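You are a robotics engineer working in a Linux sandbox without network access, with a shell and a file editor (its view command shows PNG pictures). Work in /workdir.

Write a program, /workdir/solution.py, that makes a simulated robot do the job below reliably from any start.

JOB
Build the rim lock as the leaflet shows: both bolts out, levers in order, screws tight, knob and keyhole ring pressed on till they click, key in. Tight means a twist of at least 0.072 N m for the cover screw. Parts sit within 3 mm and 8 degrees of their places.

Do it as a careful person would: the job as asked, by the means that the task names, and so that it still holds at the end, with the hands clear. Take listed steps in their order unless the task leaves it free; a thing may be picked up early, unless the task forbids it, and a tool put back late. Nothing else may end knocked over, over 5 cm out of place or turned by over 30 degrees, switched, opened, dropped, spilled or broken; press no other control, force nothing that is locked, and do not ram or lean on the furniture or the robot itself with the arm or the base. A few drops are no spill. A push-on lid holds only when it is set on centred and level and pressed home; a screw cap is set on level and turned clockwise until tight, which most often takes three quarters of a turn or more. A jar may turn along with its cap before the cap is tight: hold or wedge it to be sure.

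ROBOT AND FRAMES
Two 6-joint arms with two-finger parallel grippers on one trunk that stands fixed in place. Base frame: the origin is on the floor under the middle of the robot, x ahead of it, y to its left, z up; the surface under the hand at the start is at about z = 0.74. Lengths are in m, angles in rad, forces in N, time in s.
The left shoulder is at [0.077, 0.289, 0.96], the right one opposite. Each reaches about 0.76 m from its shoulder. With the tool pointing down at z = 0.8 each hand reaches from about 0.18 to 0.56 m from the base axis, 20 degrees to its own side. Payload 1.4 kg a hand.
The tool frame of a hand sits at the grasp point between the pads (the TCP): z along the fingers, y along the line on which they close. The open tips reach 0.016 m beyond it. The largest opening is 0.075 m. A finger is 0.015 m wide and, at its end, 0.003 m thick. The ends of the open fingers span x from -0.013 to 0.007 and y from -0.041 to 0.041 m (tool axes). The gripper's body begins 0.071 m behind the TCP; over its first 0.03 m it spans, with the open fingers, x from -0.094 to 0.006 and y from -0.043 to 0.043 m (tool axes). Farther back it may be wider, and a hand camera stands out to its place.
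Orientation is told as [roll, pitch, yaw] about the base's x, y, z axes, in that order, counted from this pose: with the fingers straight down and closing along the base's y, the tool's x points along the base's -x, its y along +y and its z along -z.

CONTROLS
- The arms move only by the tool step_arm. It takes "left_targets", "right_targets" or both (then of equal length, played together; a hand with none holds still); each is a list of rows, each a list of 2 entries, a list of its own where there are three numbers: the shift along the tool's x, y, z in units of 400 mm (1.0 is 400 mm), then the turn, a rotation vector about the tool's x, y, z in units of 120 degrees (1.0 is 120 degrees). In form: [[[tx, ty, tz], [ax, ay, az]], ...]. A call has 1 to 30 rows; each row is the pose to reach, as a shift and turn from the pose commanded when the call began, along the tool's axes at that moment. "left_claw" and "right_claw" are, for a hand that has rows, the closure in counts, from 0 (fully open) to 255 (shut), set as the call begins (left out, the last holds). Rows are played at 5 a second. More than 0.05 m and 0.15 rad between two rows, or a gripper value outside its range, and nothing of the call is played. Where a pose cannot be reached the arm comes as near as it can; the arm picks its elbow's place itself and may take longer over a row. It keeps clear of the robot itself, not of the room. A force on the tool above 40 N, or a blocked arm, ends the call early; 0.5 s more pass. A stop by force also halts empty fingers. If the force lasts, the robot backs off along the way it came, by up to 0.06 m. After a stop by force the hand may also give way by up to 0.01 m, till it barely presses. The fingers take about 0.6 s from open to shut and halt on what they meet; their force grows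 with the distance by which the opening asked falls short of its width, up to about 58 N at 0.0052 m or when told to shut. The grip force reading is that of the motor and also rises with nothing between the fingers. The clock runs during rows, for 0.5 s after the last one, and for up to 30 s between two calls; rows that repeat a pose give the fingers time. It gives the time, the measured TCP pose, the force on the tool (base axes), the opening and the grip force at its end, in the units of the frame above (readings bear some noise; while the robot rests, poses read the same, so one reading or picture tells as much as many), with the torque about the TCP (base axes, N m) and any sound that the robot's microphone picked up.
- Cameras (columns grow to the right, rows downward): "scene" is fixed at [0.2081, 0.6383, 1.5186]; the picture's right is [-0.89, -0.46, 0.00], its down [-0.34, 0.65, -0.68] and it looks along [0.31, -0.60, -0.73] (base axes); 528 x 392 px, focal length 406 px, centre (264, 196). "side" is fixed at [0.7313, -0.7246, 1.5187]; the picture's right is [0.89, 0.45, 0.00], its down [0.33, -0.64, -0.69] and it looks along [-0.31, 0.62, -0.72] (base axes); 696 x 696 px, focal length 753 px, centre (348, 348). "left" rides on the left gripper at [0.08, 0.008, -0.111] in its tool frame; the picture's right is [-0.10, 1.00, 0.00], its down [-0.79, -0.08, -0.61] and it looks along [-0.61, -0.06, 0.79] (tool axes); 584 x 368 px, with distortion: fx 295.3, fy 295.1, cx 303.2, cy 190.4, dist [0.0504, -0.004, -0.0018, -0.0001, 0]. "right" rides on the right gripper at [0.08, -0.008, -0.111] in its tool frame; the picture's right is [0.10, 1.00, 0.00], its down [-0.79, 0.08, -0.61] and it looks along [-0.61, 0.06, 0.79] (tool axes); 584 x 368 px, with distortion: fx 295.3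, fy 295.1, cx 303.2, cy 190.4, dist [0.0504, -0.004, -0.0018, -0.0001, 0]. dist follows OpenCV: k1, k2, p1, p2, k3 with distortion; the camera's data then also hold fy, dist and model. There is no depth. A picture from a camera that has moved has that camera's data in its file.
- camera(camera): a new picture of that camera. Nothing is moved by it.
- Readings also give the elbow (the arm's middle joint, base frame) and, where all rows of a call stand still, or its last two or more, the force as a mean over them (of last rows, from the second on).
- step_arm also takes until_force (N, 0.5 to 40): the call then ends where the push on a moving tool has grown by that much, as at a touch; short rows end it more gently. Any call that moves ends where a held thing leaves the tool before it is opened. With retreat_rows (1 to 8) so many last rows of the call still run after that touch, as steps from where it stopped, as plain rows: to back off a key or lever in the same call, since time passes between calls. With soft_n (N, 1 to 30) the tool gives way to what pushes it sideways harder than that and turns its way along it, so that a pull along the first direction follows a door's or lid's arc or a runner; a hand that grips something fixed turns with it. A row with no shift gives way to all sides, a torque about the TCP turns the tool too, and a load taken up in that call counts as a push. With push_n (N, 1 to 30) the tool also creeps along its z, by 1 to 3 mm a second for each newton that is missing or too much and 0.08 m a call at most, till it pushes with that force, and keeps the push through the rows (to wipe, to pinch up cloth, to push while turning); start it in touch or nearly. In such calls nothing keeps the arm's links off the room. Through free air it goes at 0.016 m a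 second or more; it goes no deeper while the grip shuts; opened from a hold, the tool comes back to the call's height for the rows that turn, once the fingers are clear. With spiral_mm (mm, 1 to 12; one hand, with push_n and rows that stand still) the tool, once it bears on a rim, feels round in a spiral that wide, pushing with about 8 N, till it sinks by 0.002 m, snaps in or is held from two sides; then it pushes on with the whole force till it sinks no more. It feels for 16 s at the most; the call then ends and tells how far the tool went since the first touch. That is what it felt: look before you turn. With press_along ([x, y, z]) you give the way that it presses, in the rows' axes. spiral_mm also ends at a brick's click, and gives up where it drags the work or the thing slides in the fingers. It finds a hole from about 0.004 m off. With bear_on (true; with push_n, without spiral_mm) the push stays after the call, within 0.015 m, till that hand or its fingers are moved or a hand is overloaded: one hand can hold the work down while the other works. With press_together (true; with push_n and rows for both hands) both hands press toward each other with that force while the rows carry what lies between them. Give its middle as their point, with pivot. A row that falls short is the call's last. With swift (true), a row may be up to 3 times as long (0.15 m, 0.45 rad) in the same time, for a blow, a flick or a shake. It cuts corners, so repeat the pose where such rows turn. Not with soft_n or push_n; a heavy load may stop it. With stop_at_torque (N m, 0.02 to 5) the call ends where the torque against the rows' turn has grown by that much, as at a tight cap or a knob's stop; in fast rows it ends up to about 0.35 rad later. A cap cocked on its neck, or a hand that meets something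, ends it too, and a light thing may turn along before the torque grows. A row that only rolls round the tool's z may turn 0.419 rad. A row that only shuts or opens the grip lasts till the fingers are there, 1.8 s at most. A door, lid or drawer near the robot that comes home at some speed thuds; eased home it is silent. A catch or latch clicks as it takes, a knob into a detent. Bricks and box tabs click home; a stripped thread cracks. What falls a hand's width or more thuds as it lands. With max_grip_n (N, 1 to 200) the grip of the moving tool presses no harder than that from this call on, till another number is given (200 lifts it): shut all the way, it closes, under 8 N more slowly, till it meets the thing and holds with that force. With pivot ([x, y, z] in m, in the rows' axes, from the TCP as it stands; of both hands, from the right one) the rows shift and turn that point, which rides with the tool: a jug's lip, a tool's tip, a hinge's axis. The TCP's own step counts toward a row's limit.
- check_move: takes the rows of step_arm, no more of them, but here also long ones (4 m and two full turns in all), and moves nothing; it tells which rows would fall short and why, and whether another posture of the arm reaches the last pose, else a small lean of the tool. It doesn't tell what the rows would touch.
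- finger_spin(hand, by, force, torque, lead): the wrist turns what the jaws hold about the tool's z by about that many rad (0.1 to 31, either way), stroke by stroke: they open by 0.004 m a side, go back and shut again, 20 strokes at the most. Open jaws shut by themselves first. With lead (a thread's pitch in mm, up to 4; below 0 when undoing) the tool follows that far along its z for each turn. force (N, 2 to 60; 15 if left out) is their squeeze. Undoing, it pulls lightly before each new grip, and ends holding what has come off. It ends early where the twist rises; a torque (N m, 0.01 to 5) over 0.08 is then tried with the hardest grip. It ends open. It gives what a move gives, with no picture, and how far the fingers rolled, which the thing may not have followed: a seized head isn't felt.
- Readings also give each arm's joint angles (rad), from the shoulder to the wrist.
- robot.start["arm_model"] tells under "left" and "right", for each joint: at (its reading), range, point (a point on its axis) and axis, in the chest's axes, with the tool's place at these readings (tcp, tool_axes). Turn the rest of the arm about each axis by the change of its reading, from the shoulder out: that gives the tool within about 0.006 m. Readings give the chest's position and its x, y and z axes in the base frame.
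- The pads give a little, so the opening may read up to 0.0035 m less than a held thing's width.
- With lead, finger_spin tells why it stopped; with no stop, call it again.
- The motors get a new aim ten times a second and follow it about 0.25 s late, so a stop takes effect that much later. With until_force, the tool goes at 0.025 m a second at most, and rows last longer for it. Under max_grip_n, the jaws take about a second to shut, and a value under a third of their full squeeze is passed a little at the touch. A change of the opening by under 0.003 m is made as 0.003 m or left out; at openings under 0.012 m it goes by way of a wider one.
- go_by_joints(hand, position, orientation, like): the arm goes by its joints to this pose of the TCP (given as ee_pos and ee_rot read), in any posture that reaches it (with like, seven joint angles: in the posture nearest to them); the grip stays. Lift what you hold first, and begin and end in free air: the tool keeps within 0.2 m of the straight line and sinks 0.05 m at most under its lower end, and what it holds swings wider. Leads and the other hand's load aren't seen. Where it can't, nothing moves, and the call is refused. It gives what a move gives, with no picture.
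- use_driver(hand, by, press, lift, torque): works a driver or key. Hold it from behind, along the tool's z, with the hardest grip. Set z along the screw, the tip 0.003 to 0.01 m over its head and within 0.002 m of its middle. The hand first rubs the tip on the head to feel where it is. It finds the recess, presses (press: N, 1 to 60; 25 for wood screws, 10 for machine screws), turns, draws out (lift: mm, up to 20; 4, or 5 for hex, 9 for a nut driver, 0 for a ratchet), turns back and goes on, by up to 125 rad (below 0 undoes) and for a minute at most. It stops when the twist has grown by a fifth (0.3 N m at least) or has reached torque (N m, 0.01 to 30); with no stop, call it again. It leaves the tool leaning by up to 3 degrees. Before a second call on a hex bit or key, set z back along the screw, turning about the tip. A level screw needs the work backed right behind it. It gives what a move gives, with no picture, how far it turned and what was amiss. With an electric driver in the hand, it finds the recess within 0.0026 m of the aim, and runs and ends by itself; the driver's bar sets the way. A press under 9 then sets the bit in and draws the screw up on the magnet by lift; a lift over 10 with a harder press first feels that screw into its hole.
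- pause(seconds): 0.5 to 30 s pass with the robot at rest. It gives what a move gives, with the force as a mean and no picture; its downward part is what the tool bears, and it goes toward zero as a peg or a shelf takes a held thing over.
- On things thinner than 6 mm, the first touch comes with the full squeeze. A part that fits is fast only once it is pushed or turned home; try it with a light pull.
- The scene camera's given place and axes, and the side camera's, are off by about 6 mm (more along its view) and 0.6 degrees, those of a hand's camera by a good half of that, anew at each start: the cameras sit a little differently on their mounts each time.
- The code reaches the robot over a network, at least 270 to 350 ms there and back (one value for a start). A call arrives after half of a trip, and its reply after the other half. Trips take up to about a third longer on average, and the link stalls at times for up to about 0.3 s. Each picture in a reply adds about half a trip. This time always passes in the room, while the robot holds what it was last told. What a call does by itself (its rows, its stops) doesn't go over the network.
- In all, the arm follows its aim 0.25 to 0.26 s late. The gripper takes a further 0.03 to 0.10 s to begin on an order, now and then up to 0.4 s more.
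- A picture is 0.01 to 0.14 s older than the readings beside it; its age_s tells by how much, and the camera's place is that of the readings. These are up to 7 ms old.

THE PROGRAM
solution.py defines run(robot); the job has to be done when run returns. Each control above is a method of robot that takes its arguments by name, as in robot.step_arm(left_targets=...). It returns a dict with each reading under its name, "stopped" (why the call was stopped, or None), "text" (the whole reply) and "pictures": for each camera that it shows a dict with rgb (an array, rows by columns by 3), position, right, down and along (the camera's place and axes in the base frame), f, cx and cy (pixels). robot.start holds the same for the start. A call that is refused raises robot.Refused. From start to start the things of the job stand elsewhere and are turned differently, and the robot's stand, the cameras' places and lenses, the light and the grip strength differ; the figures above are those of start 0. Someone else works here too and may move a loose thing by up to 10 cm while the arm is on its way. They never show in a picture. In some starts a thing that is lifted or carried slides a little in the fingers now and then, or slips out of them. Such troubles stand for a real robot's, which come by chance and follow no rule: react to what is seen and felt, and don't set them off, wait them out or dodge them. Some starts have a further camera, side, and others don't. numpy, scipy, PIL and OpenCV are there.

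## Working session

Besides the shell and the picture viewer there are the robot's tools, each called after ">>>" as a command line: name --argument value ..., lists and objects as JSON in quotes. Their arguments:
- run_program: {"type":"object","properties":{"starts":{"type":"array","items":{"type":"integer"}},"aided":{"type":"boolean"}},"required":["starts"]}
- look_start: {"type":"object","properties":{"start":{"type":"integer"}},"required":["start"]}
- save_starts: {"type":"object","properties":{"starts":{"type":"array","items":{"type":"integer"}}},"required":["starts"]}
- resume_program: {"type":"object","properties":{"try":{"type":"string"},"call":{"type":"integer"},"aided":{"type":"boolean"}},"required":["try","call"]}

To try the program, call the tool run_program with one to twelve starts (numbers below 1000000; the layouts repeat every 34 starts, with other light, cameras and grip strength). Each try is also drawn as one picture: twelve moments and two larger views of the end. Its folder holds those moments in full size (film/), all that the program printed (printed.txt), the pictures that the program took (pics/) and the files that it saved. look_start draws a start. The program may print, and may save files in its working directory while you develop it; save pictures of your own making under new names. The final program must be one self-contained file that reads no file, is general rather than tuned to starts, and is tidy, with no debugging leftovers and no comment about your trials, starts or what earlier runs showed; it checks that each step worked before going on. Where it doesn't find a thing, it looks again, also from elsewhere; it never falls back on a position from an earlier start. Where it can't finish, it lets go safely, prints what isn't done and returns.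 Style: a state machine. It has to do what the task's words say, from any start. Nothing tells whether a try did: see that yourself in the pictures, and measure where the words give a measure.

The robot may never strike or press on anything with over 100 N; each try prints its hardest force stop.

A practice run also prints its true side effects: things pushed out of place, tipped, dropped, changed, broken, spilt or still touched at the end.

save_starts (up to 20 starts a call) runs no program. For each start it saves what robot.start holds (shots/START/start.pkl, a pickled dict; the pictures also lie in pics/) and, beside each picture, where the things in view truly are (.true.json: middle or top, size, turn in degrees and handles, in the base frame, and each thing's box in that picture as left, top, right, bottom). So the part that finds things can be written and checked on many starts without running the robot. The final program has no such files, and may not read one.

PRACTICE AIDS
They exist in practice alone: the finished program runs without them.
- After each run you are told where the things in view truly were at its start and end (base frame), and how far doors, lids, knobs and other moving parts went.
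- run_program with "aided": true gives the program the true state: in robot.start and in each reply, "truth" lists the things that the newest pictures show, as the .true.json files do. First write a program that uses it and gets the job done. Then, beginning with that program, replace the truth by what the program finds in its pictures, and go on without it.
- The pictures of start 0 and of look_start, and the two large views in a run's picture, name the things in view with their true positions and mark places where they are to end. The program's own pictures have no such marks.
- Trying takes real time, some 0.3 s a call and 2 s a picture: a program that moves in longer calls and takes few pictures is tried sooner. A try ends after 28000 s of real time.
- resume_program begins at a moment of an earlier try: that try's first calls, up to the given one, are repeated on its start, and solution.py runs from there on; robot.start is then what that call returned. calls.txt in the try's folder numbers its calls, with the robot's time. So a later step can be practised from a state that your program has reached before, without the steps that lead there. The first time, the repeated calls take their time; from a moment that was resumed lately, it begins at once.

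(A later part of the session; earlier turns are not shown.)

```bash
cd /workdir && wc -l src/*.py && cat src/k_hunt.py
```

```text
    98 src/a_head.py
   288 src/b_shape.py
    88 src/c_shapes.py
   148 src/d_view.py
    80 src/d_wfit.py
   187 src/e_find.py
    65 src/e_kin.py
   368 src/f_arm.py
   230 src/g_parts.py
    84 src/h_calib.py
   225 src/i_bench.py
   269 src/j_plan.py
   151 src/k_hold.py
   202 src/k_hunt.py
    70 src/k_screw.py
   279 src/l_job.py
  2832 total


# ---------------------------------------------------------------- looking for a part that has gone astray

def novelty(view, before):
    """From 0 to 1, how much each pixel differs from an earlier picture from the same place, shadows aside."""
    now = view.tints(0.9)
    then = sample(before.tints(0.9), before.project(view.ground(TABLE + 20)))
    then += np.median((now - then)[::4, ::4], axis=(0, 1))
    low, high = (spread(then, np.ones((3, 3), np.uint8)) for spread in (cv2.erode, cv2.dilate))
    change = np.maximum(np.maximum(now - high, (low - now) * np.float32([0.25, 1, 1])), 0)
    return ramp(np.linalg.norm(change / (0.2, 0.06, 0.06), axis=2), 0.4, 1.1)


def jostled(poses, centre, spread, rng):
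    """The poses, each shifted and turned at random about a point of the thing."""
    twists = rng.normal(size=(len(poses), 6)) * spread * (rng.random((len(poses), 6)) < 0.6)
    result = poses.copy()
    result[:, :3, :3] = rot(twists[:, 3:]) @ poses[:, :3, :3]
    result[:, :3, 3] += twists[:, :3] + (poses - result)[:, :3, :3] @ centre
    return result


class Hunt:
    """Looks for a part that may lie anywhere and anyhow, by its colour and by what has changed on the bench."""
    POINTS = 300

    def __init__(self, bench, part, leniency=1.0):
        self.bench, self.part, self.leniency = bench, part, leniency
        self.revisited, self.tried = {}, []

    # ---- pictures

    def add(self, view, before=None):
        """Works out, from -1 to 1, how much each pixel of a picture speaks for the part."""
        bench, part = self.bench, self.part
        view.materials = materials(view)
        table, free, own = (view.materials[name] for name in ("table", "free", part.colour))
        table *= 1 - own * (part.colour == "green")
        unlike = [thing for thing in bench.things if part.colour in ("red", "green", "blue") or (
            thing is not bench.case and part.colour in ("brass", "yellow") and thing.colour in ("dark", "steel"))]
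        known = silhouette(view, bench.others(part), 2) | (bench.clutter.gap(view.ground(TABLE + 3)) < 3)
        pro, con = np.where(known, own * ~silhouette(view, bench.others(part, *unlike), 2), 1 - table), table
        if before and before.scene[part] is not None:
            stale = [(thing.shape, then) for thing, then in before.scene.items()
                     if then is not None and (thing is part or not np.array_equal(then, thing.where))]
            stale += [(thing.shape, thing.where) for thing, then in before.scene.items()
                      if thing.where is not None and thing is not part and not np.array_equal(then, thing.where)]
            fresh, changed = ~silhouette(view, stale, 3), novelty(view, before)
            pro = np.where(fresh, changed * (1 - table), pro)
            con = np.maximum(con, fresh * (1 - 0.7 * own))
        view.signs = (free * (pro - (1 - pro) * con)).astype(np.float32)
        view.materials["sought"] = (1 + view.signs) / 2
        return view

    def revisit(self, before):
        if before not in self.revisited:
            view = self.bench.look_from(before.arm, before.arm.true_pose(before.reading))
            self.revisited[before] = self.add(self.bench.register(view) if before in self.bench.lock_views else view, before)
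        return self.revisited[before]

    # ---- poses

    def agreement(self, views, where):
        """From -1 to 1, how much the pixels that a pose covers speak for the part."""
        points, others = apply(where, (self.part.mark or self.part.shape).some(self.POINTS)), self.bench.others(self.part)
        signs = np.concatenate([sample(view.signs, view.project(points))[view.sees(points + Z, others)] for view in views])
        return signs.sum() / (len(signs) + 10)

    def room(self, points):
        return np.minimum(gaps(points, self.bench.others(self.part)), points[..., 2] - TABLE)

    def likelihood(self, views, poses):
        """How well each pose covers the signs of the part, and rests on something without sinking into it."""
        shape = self.part.shape
        points = apply_each(poses, shape.some(self.POINTS))
        cell, covered = 1.3 * np.sqrt(shape.area / self.POINTS), 0.0
        for view in views:
            uv = view.project(points)
            size = cell * view.focal[0] / np.linalg.norm(points[0, 0] - view.eye)
            cells = (uv // size).astype(int) % 32 @ (32, 1) + 1024 * np.arange(len(poses))[:, None]
            covered += (sample(view.signs, uv) / np.bincount(cells.ravel())[cells]).sum(1)
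        room = self.room(points[:, :100] + Z)
        return covered * cell ** 2 / (shape.area / 4 * len(views)) - 2 * (room < 0).mean(1) - 0.03 * room.min(1).clip(2)

    def rough_poses(self, views, spot):
        """A few unlike poses near a spot that suit the signs, by random search."""
        part, shape, rng = self.part, self.part.shape, np.random.default_rng(0)
        square = np.tile(Rotation.create_group("O").as_matrix(), (100, 1, 1))
        turns = np.concatenate([Rotation.random(1200, random_state=0).as_matrix(),
                                spun(2, rng.uniform(0, 2 * np.pi, len(square)))[:, :3, :3] @ square])
        poses = np.array([lying(shape, r, TABLE) for r in turns])
        poses[:, :2, 3] += spot[:2] + rng.normal(size=(len(poses), 2)) * (4 + shape.radius / 5)
        poses[:, 2, 3] += rng.uniform(-0.3, 1, len(poses)).clip(0) * min(self.bench.roof(spot[None])[0] - TABLE, 45)
        scores = np.concatenate([self.likelihood(views, some) for some in np.array_split(poses, 4)])
        for count, scale in zip(np.geomspace(120, 24, 22).astype(int), np.geomspace(1, 0.1, 22)):
            best = np.argsort(-scores)[:count]
            tries = jostled(np.repeat(poses[best], 9, 0), shape.centre, scale * sigmas(6 + shape.radius / 6, 25), rng)
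            tries[::9] = poses[best]
            results = self.likelihood(views, tries).reshape(count, 9)
            poses, scores = tries[results.argmax(1) + 9 * np.arange(count)], results.max(1)
        unlike = []
        for where in poses[np.argsort(-scores)]:
            if all(np.dot(part.apart(where, other), (3, 1)) > 14 for other in unlike):
                unlike.append(where)
        middle = pose(shape.centre)
        flips = [unlike[0] @ middle @ pose(r=turn(axis, 180)) @ inv(middle) for axis in (X, Y, Z)]
        return unlike[:6] + flips

    def settled(self, views, where):
        """Slides a pose along the line of sight till it rests on something, since pictures tell distances poorly."""
        points, slides = apply(where, self.part.shape.skin), steps(10, 0.5)
        sight = unit(sum(unit(view.eye - points.mean(0)) for view in views))
        room = self.room(points + slides[:, None, None] * sight).min(1)
        return shifted(where, sight * slides[np.argmin(np.abs(room - 0.3).clip(0.6) + np.abs(slides) / 4)])

    def polished(self, views, where):
        """Score and mean pose of the fits to each picture by itself, since each camera may be a little off."""
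        centre = self.part.shape.centre
        matches = [self.bench.match([view], self.part, where) for view in views]
        fits = [match.refine(where, pose(apply(where, centre)), sigmas((1.5, 1.5, 0.5), 1.5)) for match in matches]
        twist = np.mean([twist_between(where, fit, centre) for fit in fits], axis=0)
        return np.mean([match.score(fit) for match, fit in zip(matches, fits)]), nudged(where, twist, apply(where, centre))

    def fit(self, views, guess):
        match, frame = self.bench.match(views, self.part, guess), pose(apply(guess, self.part.shape.centre), guess[:3, :3])
        swing = steps(1, 1) * min(8.0, 200 / self.part.shape.radius)
        found = match.search(guess, frame, *[steps(3, 1.5)] * 3, swing, swing, swing)
        found = match.refine(match.refine(found, frame, sigmas(2, 4)), frame, sigmas(2, 4), (1, 0.7, 0.7))
        resting, floating = self.polished(views, self.settled(views, found)), self.polished(views, found)
        return resting if resting[0] > 0.85 * floating[0] else floating

    def convincing(self, score, agreement):
        least = self.part.least_score
        return score > self.leniency * least and score + 0.4 * agreement > np.sqrt(self.leniency) * (least + 0.13)

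    def is_decoy(self, score, where):
        """An empty hole looks a little like the screw that belongs in it."""
        seats = [self.bench.case.where @ part.home for part in self.bench.parts if part.finish == "screw"]
        return self.part.finish == "screw" and score < 0.43 and min(self.part.apart(where, seat)[0] for seat in seats) < 8

    def examine(self, spot):
        """Takes a close look at a spot, and tells whether the part is there."""
        bench, part = self.bench, self.part
        self.tried.append(spot)
        close = [self.add(bench.register(view) if bench.over_lock(spot, 70) else view) for view in bench.look_twice(spot)]
        if not close:
            return False
        if bench.over_lock(spot, 40):
            close += map(self.revisit, bench.lock_views)
        views = list(dict.fromkeys(close + best_views(list(self.revisited.values()), part.shape, pose(spot), [], 2)))
        home, guesses = bench.case.where @ part.home, self.rough_poses(views, spot)
        guesses += [home] if bench.over_lock(spot, 0) else [part.nearest_rest(guess) for guess in guesses[:1] + guesses[-3:]]
        fits = [self.fit(close, guess) for guess in guesses]
        fits = [(0 if self.is_decoy(score, where) else score, where) for score, where in fits]
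        merits = ([score + 0.06 * (part.rests_at(where, 3) or part.apart(where, home)[0] < 3) for score, where in fits]
                  + 0.2 * self.likelihood(views, np.array([where for _, where in fits])))
        score, where = fits[merits.argmax()]
        skin = apply(where, part.shape.skin)
        if not (self.convincing(score, self.agreement(views, where)) and bench.off_leaflet(skin.mean(0))):
            return False
        alone = gaps(skin, bench.others(part)).min() > 4 and bench.clutter.gap(skin).min() > 2
        part.lay(where, 6 if alone else 2.5)
        return True

    # ---- searches

    def suspects(self, last):
        """The spots at which the pictures show signs of the part, the likeliest first."""
        shape, chart = self.part.shape, Chart(self.revisited.values(), TABLE + 12, [], "sought")
        size = (3 + shape.radius / 2.5) / Chart.CELL
        shares = cv2.GaussianBlur(chart.looks[0].clip(0), (0, 0), size) * 2 * np.pi * (size * Chart.CELL) ** 2 / (shape.area / 6)
        shares *= self.bench.off_leaflet(chart.cells) & (platform_gap(chart.cells) > -5)
        peaks = (shares == ndimage.maximum_filter(shares, int(3 * size))) & (shares > 0.15)
        ranks = np.abs(np.log(shares[peaks])) + np.linalg.norm((chart.cells[peaks] - last)[:, :2], axis=1) / 150
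        return [spot for spot in chart.cells[peaks][np.argsort(ranks)]
                if all(np.linalg.norm(spot - other) > 15 for other in self.tried)]

    def search(self, befores, last):
        for before in befores:
            self.revisit(before)
        return any(self.examine(spot) for spot in self.suspects(last)[:3])

    def find(self, last):
        """Looks near where the part was last, then all over the bench, and then once more from other places."""
        bench, self.part.where = self.bench, None
        near = best_views(bench.bench_views, COVER, flat(*last[:2], TABLE), [], 2)
        first = bench.lock_views + near[:1] if bench.over_lock(last, 90) else near
        if self.search(first, last) or self.search(bench.lock_views + bench.bench_views, last):
            return True
        self.revisited, self.tried = {view: self.add(view) for view in bench.look_round()}, []
        spots = [apply(where, self.part.shape.centre) for _, where in bench.sightings(self.part, list(self.revisited))]
        return any(map(self.examine, spots[:2])) or self.search([], last)

    def at_home(self):
        """Looks at the lock from two sides, and tells whether the part is in its place."""
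        bench, part = self.bench, self.part
        views, home = [self.revisit(before) for before in bench.lock_views], bench.case.where @ part.home
        slips = steps(6, 1), steps(6, 1), steps(3, 3), [0], [0], steps(9, 3)
        score, part.where = track(bench.match(views, part, home), home, pose(apply(home, part.shape.centre)),
                                  sigmas((1, 1, 1), (1.5, 1.5, 2)), slips)
        return self.convincing(score, self.agreement(views, part.where)) and part.is_in(home)
```

```bash
cd /workdir && export OMP_NUM_THREADS=1 && timeout 100 python3 tools/partlog.py spindle 048_start137 | cut -c1-220 | head -120
```

```text
048_start137 
   276 l w8 0° relay .45(2,0°) .33 .26 .36 
   302 r w8 0° direct .25(3,0°) ! spindle is not where it was 
   420 r w8 9° handover .37(1,9°) .39(1,11°) !e fingers missed the spindle 
   448 r w7.7 41° direct .26(2,1°) .26(8,8°) !in the way of the right hand 
   483 r w7.7 42° direct .26(2,2°) .30(2,2°) !e fingers missed the spindle 
   510 r w7.7 36° direct .26(2,1°) .26 !e fingers missed the spindle 
   539 r w0.0 13° drag 
   565 r w0.0 19° drag 
   589 r w0.0 6° drag 
   613 r w7.7 47° direct .31 .25 !e fingers missed the spindle 
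   646 r w0.0 18° drag 
   667 r w7.7 36° relay .35(2,5°) .34 !e fingers missed the spindle 
   695 r w7.7 54° direct .51(2,5°) .42 !e fingers missed the spindle 
   725 r w0.0 19° drag
```

```bash
cd /workdir && cat src/l_job.py src/k_hold.py
```

```text
# ---------------------------------------------------------------- the job

class Job:
    """The state machine. Each state is a method that returns the next one, or None at the end."""
    PATIENCE = 12

    def __init__(self, robot):
        self.robot = robot
        self.bench = Bench([Arm(robot, side) for side in ("right", "left")])
        self.part = self.plan = self.hold = self.hunt = None
        self.setbacks, self.uncovered = 0, False

    def step(self, state):
        """Runs one state. A setback leads to recovery, and too many with one part to giving up."""
        try:
            return state()
        except (Setback, ValueError, self.robot.Refused) as setback:
            print(f"{state.__name__}: {setback}")
            self.setbacks += 1
            return self.recover if self.setbacks <= self.PATIENCE else self.give_up

    @property
    def due(self):
        """The part whose turn it is."""
        return next((part for part in self.bench.parts if not part.fitted), None)

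    @property
    def home(self):
        return self.bench.case.where @ self.part.home

    @property
    def leniency(self):
        """With each setback, a little less has to show of a part for it to count as seen."""
        return max(0.9 ** self.setbacks, 0.6)

    # ---- getting hold of a part

    def survey(self):
        for arm in self.bench.arms:
            arm.park()
        self.bench.survey()
        return self.next_part

    def next_part(self):
        self.part = self.due
        if not self.part:
            return self.finish
        return self.find if self.part.where is None or self.part.tumbled else self.choose

    def sighted(self, view):
        """Corrects the pose of the lying part by a close picture, and tells whether that shows it."""
        part = self.part
        doubt = sigmas((1.5, 1.5, 1), (2, 2, 3)) if part.tumbled else sigmas((1.5, 1.5, 0.5), (0.3, 0.3, 3))
        yaws = [0] if part.is_round(part.where) else steps(9, 3)
        score, where = track(self.bench.match([view], part, part.where), part.at_rest(part.where), pose(part.middle),
                             doubt, (steps(7, 1), steps(7, 1), [0], [0], [0], yaws))
        if score > self.leniency * part.least_score:
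            part.where = where
        return part.where is where

    def confirm(self, view):
        if not self.sighted(view):
            raise Setback(f"the {self.part.name} is not where it was")

    def choose(self):
        if self.part is not self.due:
            return self.next_part
        self.part.where = self.part.at_rest(self.part.where)
        self.plan = Planner(self.bench, self.part).best()
        if not np.isfinite(self.plan.cost):
            raise Setback(f"no hand can get at the {self.part.name}")
        return self.pick if self.plan.drag is None else self.drag

    def drag(self):
        arm, part, grip = self.bench.use(self.plan.arm), self.part, self.plan.grip
        arm.set_opening(grip.width)
        arm.travel(shifted(part.where @ grip.tool, 20 * Z))
        self.confirm(arm.look())
        arm.move(shifted(part.where @ grip.tool, 3 * Z), 4.0)
        arm.drag(self.plan.drag)
        part.where = shifted(part.where, self.plan.drag)
        self.setbacks += 1
        return self.find if self.setbacks <= self.PATIENCE else self.give_up

    def pick(self):
        arm, part, grip = self.bench.use(self.plan.arm), self.part, self.plan.grip
        way = way_in(part.where @ grip.tool)
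        opening = roomiest_opening(part.where @ grip.tool, grip.width, grip.slack, self.bench.others())
        arm.set_opening(opening if opening >= grip.width + 11 else grip.width + 14)
        arm.travel(shifted(part.where @ grip.tool, 45 * way))
        self.confirm(arm.look())
        if opening < grip.width + 11:
            arm.set_opening(opening)
        arm.ease(shifted(part.where @ grip.tool, 18 * way))
        self.confirm(arm.look())
        arm.land(part.where @ grip.tool, way, 12)
        self.take_hold(arm, grip, part.where)
        self.hold.inspect(arm.look())
        arm.move(shifted(arm.tool, 45 * Z), 8.0)
        self.see_held()
        return self.fit if self.plan.stop is None else self.hand_over if self.plan.taker else self.set_down

    def take_hold(self, arm, grip, where):
        hold = Hold(self.bench, arm, self.part, grip, where)
        if not hold.firm:
            raise Setback(f"the fingers missed the {self.part.name}")
        self.hold = hold

    def see_held(self):
        """Looks at the part in the fingers, and returns the picture."""
        view, hidden = self.hold.arm.look(), self.part.colour == "steel" and not self.hold.grip.final
        if not self.hold.firm or self.hold.inspect(view) < (0 if hidden else 0.8 * self.leniency ** 3 * self.part.least_score):
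            raise Setback(f"the {self.part.name} is not in the fingers as it should be")
        return view

    def let_go(self, way):
        hold, self.hold = self.hold, None
        hold.let_go(way)

    def set_down(self):
        hold, stop, part = self.hold, self.plan.stop, self.part
        self.bench.use(hold.arm).travel(hold.tool_for(shifted(stop, 35 * Z)))
        hold.inspect(hold.arm.look())
        hold.arm.ease(*[hold.tool_for(shifted(stop, height * Z)) for height in (7, 5, 3, 1, 0, -1, -1.5)], force=0.6)
        self.let_go(40 * way_in(hold.arm.tool))
        part.lay(part.where, 5)
        return self.choose if not part.tumbled and self.sighted(hold.arm.look()) else self.find

    def hand_over(self):
        giving, taker, grip, part = self.hold, self.plan.taker, self.plan.taker_grip, self.part
        giver = giving.arm
        giver.travel(giving.tool_for(self.plan.stop))
        self.see_held()
        where, fingers = giving.where, [(shape, giver.tool @ place) for shape, place in hand_shapes(giver.opening)]
        taker.set_opening(roomiest_opening(where @ grip.tool, grip.width, grip.slack, [(part.shape, where), *fingers]))
        taker.travel(where @ grip.tool @ pose(-45 * Z))
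        for back in (18, 0):
            where = giving.seen_from(taker.look())
            taker.land(where @ grip.tool @ pose(-back * Z), -taker.tool[:3, 2], 10)
        self.take_hold(taker, grip, where)
        giving.let_go(-45 * giver.tool[:3, 2])
        self.hold.seen_from(giver.look())
        giver.park()
        self.see_held()
        return self.fit

    # ---- putting it in

    def sight_home(self):
        view = self.see_held()
        return self.bench.sight_lock(view, (self.part.shape, self.hold.where)) @ self.part.home

    def fit(self):
        hold, part, arm = self.hold, self.part, self.hold.arm
        if not Planner(self.bench, part).face_home(hold):
            raise Setback(f"the {part.name} sits badly in the fingers")
        arm.travel(hold.tool_for(shifted(self.home, Z * (part.entry + 18))))
        home = self.sight_home()
        for _ in range(4):
            arm.ease(hold.tool_for(shifted(home, Z * (part.entry + 7))))
            home = self.sight_home()
            if hold.feel_in(home):
                if part.slides:
                    hold.line_up(home)
                self.let_go(Z * (part.entry + 22))
                part.where = shifted(self.home, Z * (4 if part.finish == "screw" else 0))
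                return self.fasten
        raise Setback(f"the {part.name} would not go in")

    def fasten(self):
        if self.part.fast or not self.part.finish:
            return self.check
        return self.screw_down if self.part.finish == "screw" else self.press_home

    def press_home(self):
        part = self.part
        plan = Planner(self.bench, part).for_pressing()
        if not np.isfinite(plan.cost):
            raise Setback(f"no hand can press the {part.name} on")
        arm, grip = self.bench.use(plan.arm), plan.grip
        arm.set_opening(grip.width + grip.slack)
        arm.travel(shifted(self.home @ grip.tool, 25 * Z))
        home = shifted(self.bench.sight_lock(arm.look()) @ part.home, Z)
        arm.land(home @ grip.tool, Z, 12)
        self.take_hold(arm, grip, home)
        arm.press()
        if not arm.clicked:
            raise Setback(f"the {part.name} did not click")
        self.let_go(Z * (part.entry + 22))
        return self.check

    def screw_down(self):
        spinner = Spinner(self.bench, self.part)
        height = spinner.measure()
        for _ in range(7):
            spinner.run_down(max(height, 1.0))
            height = spinner.measure()
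            if height < 2 and spinner.tighten():
                self.part.fast = True
                return self.check
        raise Setback(f"the {self.part.name} would not tighten")

    def check(self):
        hunt = Hunt(self.bench, self.part, self.leniency)
        if not hunt.at_home():
            raise Setback(f"the {self.part.name} is not seen in its place")
        return self.accept(hunt)

    def accept(self, hunt):
        """Notes the part as fitted, and how the lock looks with it."""
        self.part.where, self.part.fitted = self.home, True
        self.bench.lock_views = [hunt.revisit(before).keep(self.bench.things) for before in self.bench.lock_views]
        self.plan, self.setbacks = None, 0
        return self.next_part

    # ---- setbacks

    def recover(self):
        """Gets the empty hands clear. A part that is still held is set down, and any other is looked for."""
        if self.plan:
            self.part.failed_grips += [grip.tool for grip in (self.plan.grip, self.plan.taker_grip) if grip]
            self.plan = None
        if self.hold:
            self.hold.arm.take(self.robot.pause(seconds=1))
            if not self.hold.firm:
                self.part.where, self.hold = self.hold.where, None
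        for arm in self.bench.arms:
            if not arm.parked and not (self.hold and self.hold.arm is arm):
                arm.withdraw()
        if self.part:
            return self.put_back if self.hold else self.find
        return self.next_part if self.bench.lock_views else self.survey

    def put_back(self):
        self.plan = Plan(stop=Planner(self.bench, self.part).way_down(self.hold))
        return self.set_down

    def find(self):
        part, cover = self.part, self.bench.named["cover"]
        if part.where is not None:
            part.last_seen = part.middle
        hunt = self.hunt = self.hunt or Hunt(self.bench, part, self.leniency)
        found, self.hunt = hunt.find(np.array(part.last_seen)), None
        if not found and not (self.uncovered or cover.fitted or cover.where is None):
            return self.uncover
        if not found:
            raise Setback(f"the {part.name} was not found")
        if not part.is_in(self.home):
            return self.choose
        return self.fasten if part.finish and not part.fast else self.accept(hunt)

    def uncover(self):
        """Sets the cover aside, since what is missing may lie under it."""
        missing, self.part, self.uncovered = self.part, self.bench.named["cover"], True
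        missing.last_seen = self.part.middle
        self.plan = Planner(self.bench, self.part).aside()
        return self.pick if np.isfinite(self.plan.cost) else self.next_part

    def give_up(self):
        """Sets down what is held, gets the hands clear and says what is left to do."""
        if self.hold and self.step(self.put_back) == self.set_down:
            self.step(self.set_down)
        self.hold = None
        self.step(self.recover)
        self.step(self.finish)
        print("Not done:", ", ".join(part.name for part in self.bench.parts if not part.fitted) or "parking the hands")

    def finish(self):
        for arm in self.bench.arms:
            arm.park()


def run(robot):
    job = Job(robot)
    state = job.survey
    while state:
        state = job.step(state)


# ---------------------------------------------------------------- a part in a hand

def track(match, guess, frame, doubt, *searches, toll=0.0):
    """Score and pose of a thing that most likely lies at the guess, but may have moved within some ranges.

    A move has to improve the score by `toll` for each mm.
    """
    spreads = (1.5, 1, 0.7, 0.7)
    near = match.refine(guess, frame, doubt, spreads)
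    best = match.score(near), near
    bar = 1.15 * best[0] + 0.03
    for ranges in searches:
        far = match.refine(match.search(guess, frame, *ranges), frame, 3 * doubt, spreads)
        score, way = match.score(far), np.linalg.norm(apply(far - near, match.shape.skin), axis=1).max()
        if score - toll * way > bar:
            best, bar = (score, far), score - toll * way
    return best


class Hold:
    """A part between the fingers of one hand."""
    SPOTS = np.dstack(np.meshgrid(steps(4, 0.25), steps(4, 0.25)))
    SWINGS, BEARING, TURNING = (2.0, 3.5, 5.0, 5.0), 0.4, 1.15

    def __init__(self, bench, arm, part, grip, where):
        """Shuts the fingers on a part that is at `where`."""
        self.bench, self.arm, self.part, self.grip = bench, arm, part, grip
        off = inv(arm.tool) @ where @ grip.tool
        self.in_hand = self.seat = pose(off[:3, 3] * (1, 0, 1), rot(rotvec(off[:3, :3]) * Y)) @ inv(grip.tool)
        arm.clicked = part.fast = False
        self.centre_search((0, 0))
        if grip.width < 13:
            arm.set_opening(0, 3)
        arm.set_opening(0)

    def bear(self):
        self.arm.load, self.arm.weight = apply(self.in_hand, self.part.shape.some(200)), self.part.weight

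    @property
    def where(self):
        return self.arm.tool @ self.in_hand

    @property
    def firm(self):
        return max(0.85 * self.grip.width - 4.3, 0.6) < self.arm.opening < self.grip.width + 2

    def tool_for(self, where):
        return where @ inv(self.in_hand)

    def inspect(self, view):
        """Measures how the part sits in the fingers, starting from where it was last seen to come to rest."""
        tool, where = self.arm.tool, self.arm.tool @ self.seat
        up = (where[:3, :3] @ self.part.home[2, :3]) if self.grip.final else Z
        frame = pose(apply(tool, Z * 10), np.c_[unit(np.cross(tool[:3, 1], up)), tool[:3, 1],
                                                unit(np.cross(np.cross(tool[:3, 1], up), tool[:3, 1]))])
        large = self.part.shape.radius > 20
        slips = [(steps(6, 1), steps(1, 1), steps(6, 2), [0], steps(12, 2), steps(2, 2)),
                 (steps(2, 1), steps(1, 1), steps(2, 2), [0], steps(6, 2), steps(20, 1))] if large else []
        score, where = track(self.bench.match([view], self.part, where), where, frame,
                             sigmas((0.7, 0.4, 0.6), (0.7, 1.5, 1.5)), *slips, toll=0.006)
        self.in_hand = inv(tool) @ where
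        shift, angle = self.part.apart(self.seat, self.in_hand)
        if large and (shift > 1.5 or angle > 2.5):
            self.seat = self.in_hand
        self.part.where = None
        self.bear()
        return score

    def seen_from(self, view):
        """Measures how the part sits in the fingers from the other hand's picture, and tells its pose in that picture."""
        guess, fingers = self.arm.tool, hand_shapes(self.arm.opening)[:2]
        match = Match([view], Group((self.part.shape, self.in_hand), *fingers))
        frame = pose(apply(guess, TIPS), view.camera[:3, :3])
        tool = match.search(guess, frame, steps(9, 1), steps(9, 1), steps(6, 3) + 3, [0], [0], steps(2, 2))
        tool = match.refine(tool, frame, sigmas(2, 1))
        sight = unit(apply(tool, TIPS) - view.eye)
        tool = shifted(tool, sight * (sight @ twist_between(tool, guess, TIPS)[:3]))    # the motors tell the distance better
        match = Match([view], self.part.shape, [(shape, tool @ where) for shape, where in fingers])
        _, where = track(match, tool @ self.in_hand, tool @ pose(10 * Z), sigmas((1, 0.5, 1), (0.5, 2, 1)),
                         (steps(4, 1), [0], steps(4, 1), [0], steps(10, 1), [0]), toll=0.006)
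        self.in_hand = self.seat = inv(tool) @ where
        return where

    # ---- feeling it into its place

    def offset(self, home):
        return apply(self.where, self.part.tip) - apply(home, self.part.tip)

    def centre_search(self, spot):
        """Sets how likely the way in is to lie at each of the spots."""
        self.belief = 1 / (1 + ((self.SPOTS - spot) ** 2).sum(-1) / 4) ** 2

    def stir(self, home, spot, heights, swings, forces):
        """Circles about a spot at some heights, twisting a little and bearing down, and tells where the part ends up."""
        part, arm, phases = self.part, self.arm, self.TURNING * np.arange(len(heights))
        tip = apply(home, part.tip)
        span = np.linalg.norm((apply(home, part.shape.skin) - tip)[:, :2], axis=1).max()
        twist = 0 if part.is_round(home) else min(0.8 / span, 0.09) / 4
        tools = [self.tool_for(nudged(home, np.r_[spot + swing * np.array([np.cos(phase), np.sin(phase)]),
                                                  height, 0, 0, twist * swing * np.sin(0.7 * phase)], tip))
                 for height, swing, phase in zip(heights, swings, phases)]
        arm.rock(arm.aims_for([arm.tool, *tools], np.r_[0, forces], apply(self.in_hand, part.tip)))
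        return self.offset(home)

    def tap(self, home, spot, rim, swing):
        """Comes down on a rim, and slides over it in a widening spiral with a light load."""
        rows = np.arange(28)
        return self.stir(home, spot, rim + np.interp(rows, (0, 2, 20, 27), (3, -1, -1, -2.5)),
                         np.interp(rows, (1, 18, 21, 27), (0, swing, swing, 0)),
                         np.interp(rows, (0, 2, 20, 27), (0, self.BEARING, self.BEARING, 1)))

    def push(self, home, start):
        rows = np.arange(10)
        return self.stir(home, start[:2], np.interp(rows, (-1, 4), (start[2], max(start[2] - 6, self.part.drop))),
                         np.interp(rows, (-1, 3, 9), (0, 1.5, 0)), np.interp(rows, (2, 8), (0, 1)))

    def feel_in(self, home):
        """Works the part down as far as it goes, trying again beside where it is held up, and tells whether it is in."""
        part, height = self.part, self.part.entry
        for swing in self.SWINGS:
            spot = self.SPOTS.reshape(-1, 2)[ndimage.gaussian_filter(self.belief, 2).argmax()]
            at = self.tap(home, spot, height, swing)
            if height - at[2] > 4:
                self.centre_search(np.clip(0.7 * at[:2], -1.5, 1.5))
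            while height - at[2] > 1.5 and at[2] > part.drop + 0.5:
                height, at = at[2], self.push(home, at)
            if np.hypot(*at[:2]) > 6.5:    # the hand has skidded, and may have turned the part in the fingers
                return False
            if (height := at[2]) < part.enough:
                return True
            self.belief *= 1 - 0.6 * np.exp(-((self.SPOTS - spot) ** 2).sum(-1) / swing) * (swing > 2)
        return height < part.proud

    def line_up(self, home):
        """Shifts a bolt, which is free to slide in its place, till it stands out as far as it should."""
        for _ in range(5):
            if abs(short := 0.4 - self.offset(home) @ home[:3, 0]) < 0.7:
                break
            goal = shifted(self.arm.tool, short * home[:3, 0] - Z)
            self.arm.ease(*glide(shifted(goal, 5 * Z), goal, 2.0, True), force=0.5)

    def let_go(self, way):
        """Opens the fingers as far as there is room, and takes them away."""
        arm = self.arm
        self.part.where, self.part.fast = self.where, arm.clicked
        arm.play([arm.reading] * 2)
        arm.set_opening(roomiest_opening(arm.tool, self.grip.width, RELEASE, self.bench.others(self.part)))
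        arm.unload()
        arm.move(shifted(arm.tool, way), 8.0)
```

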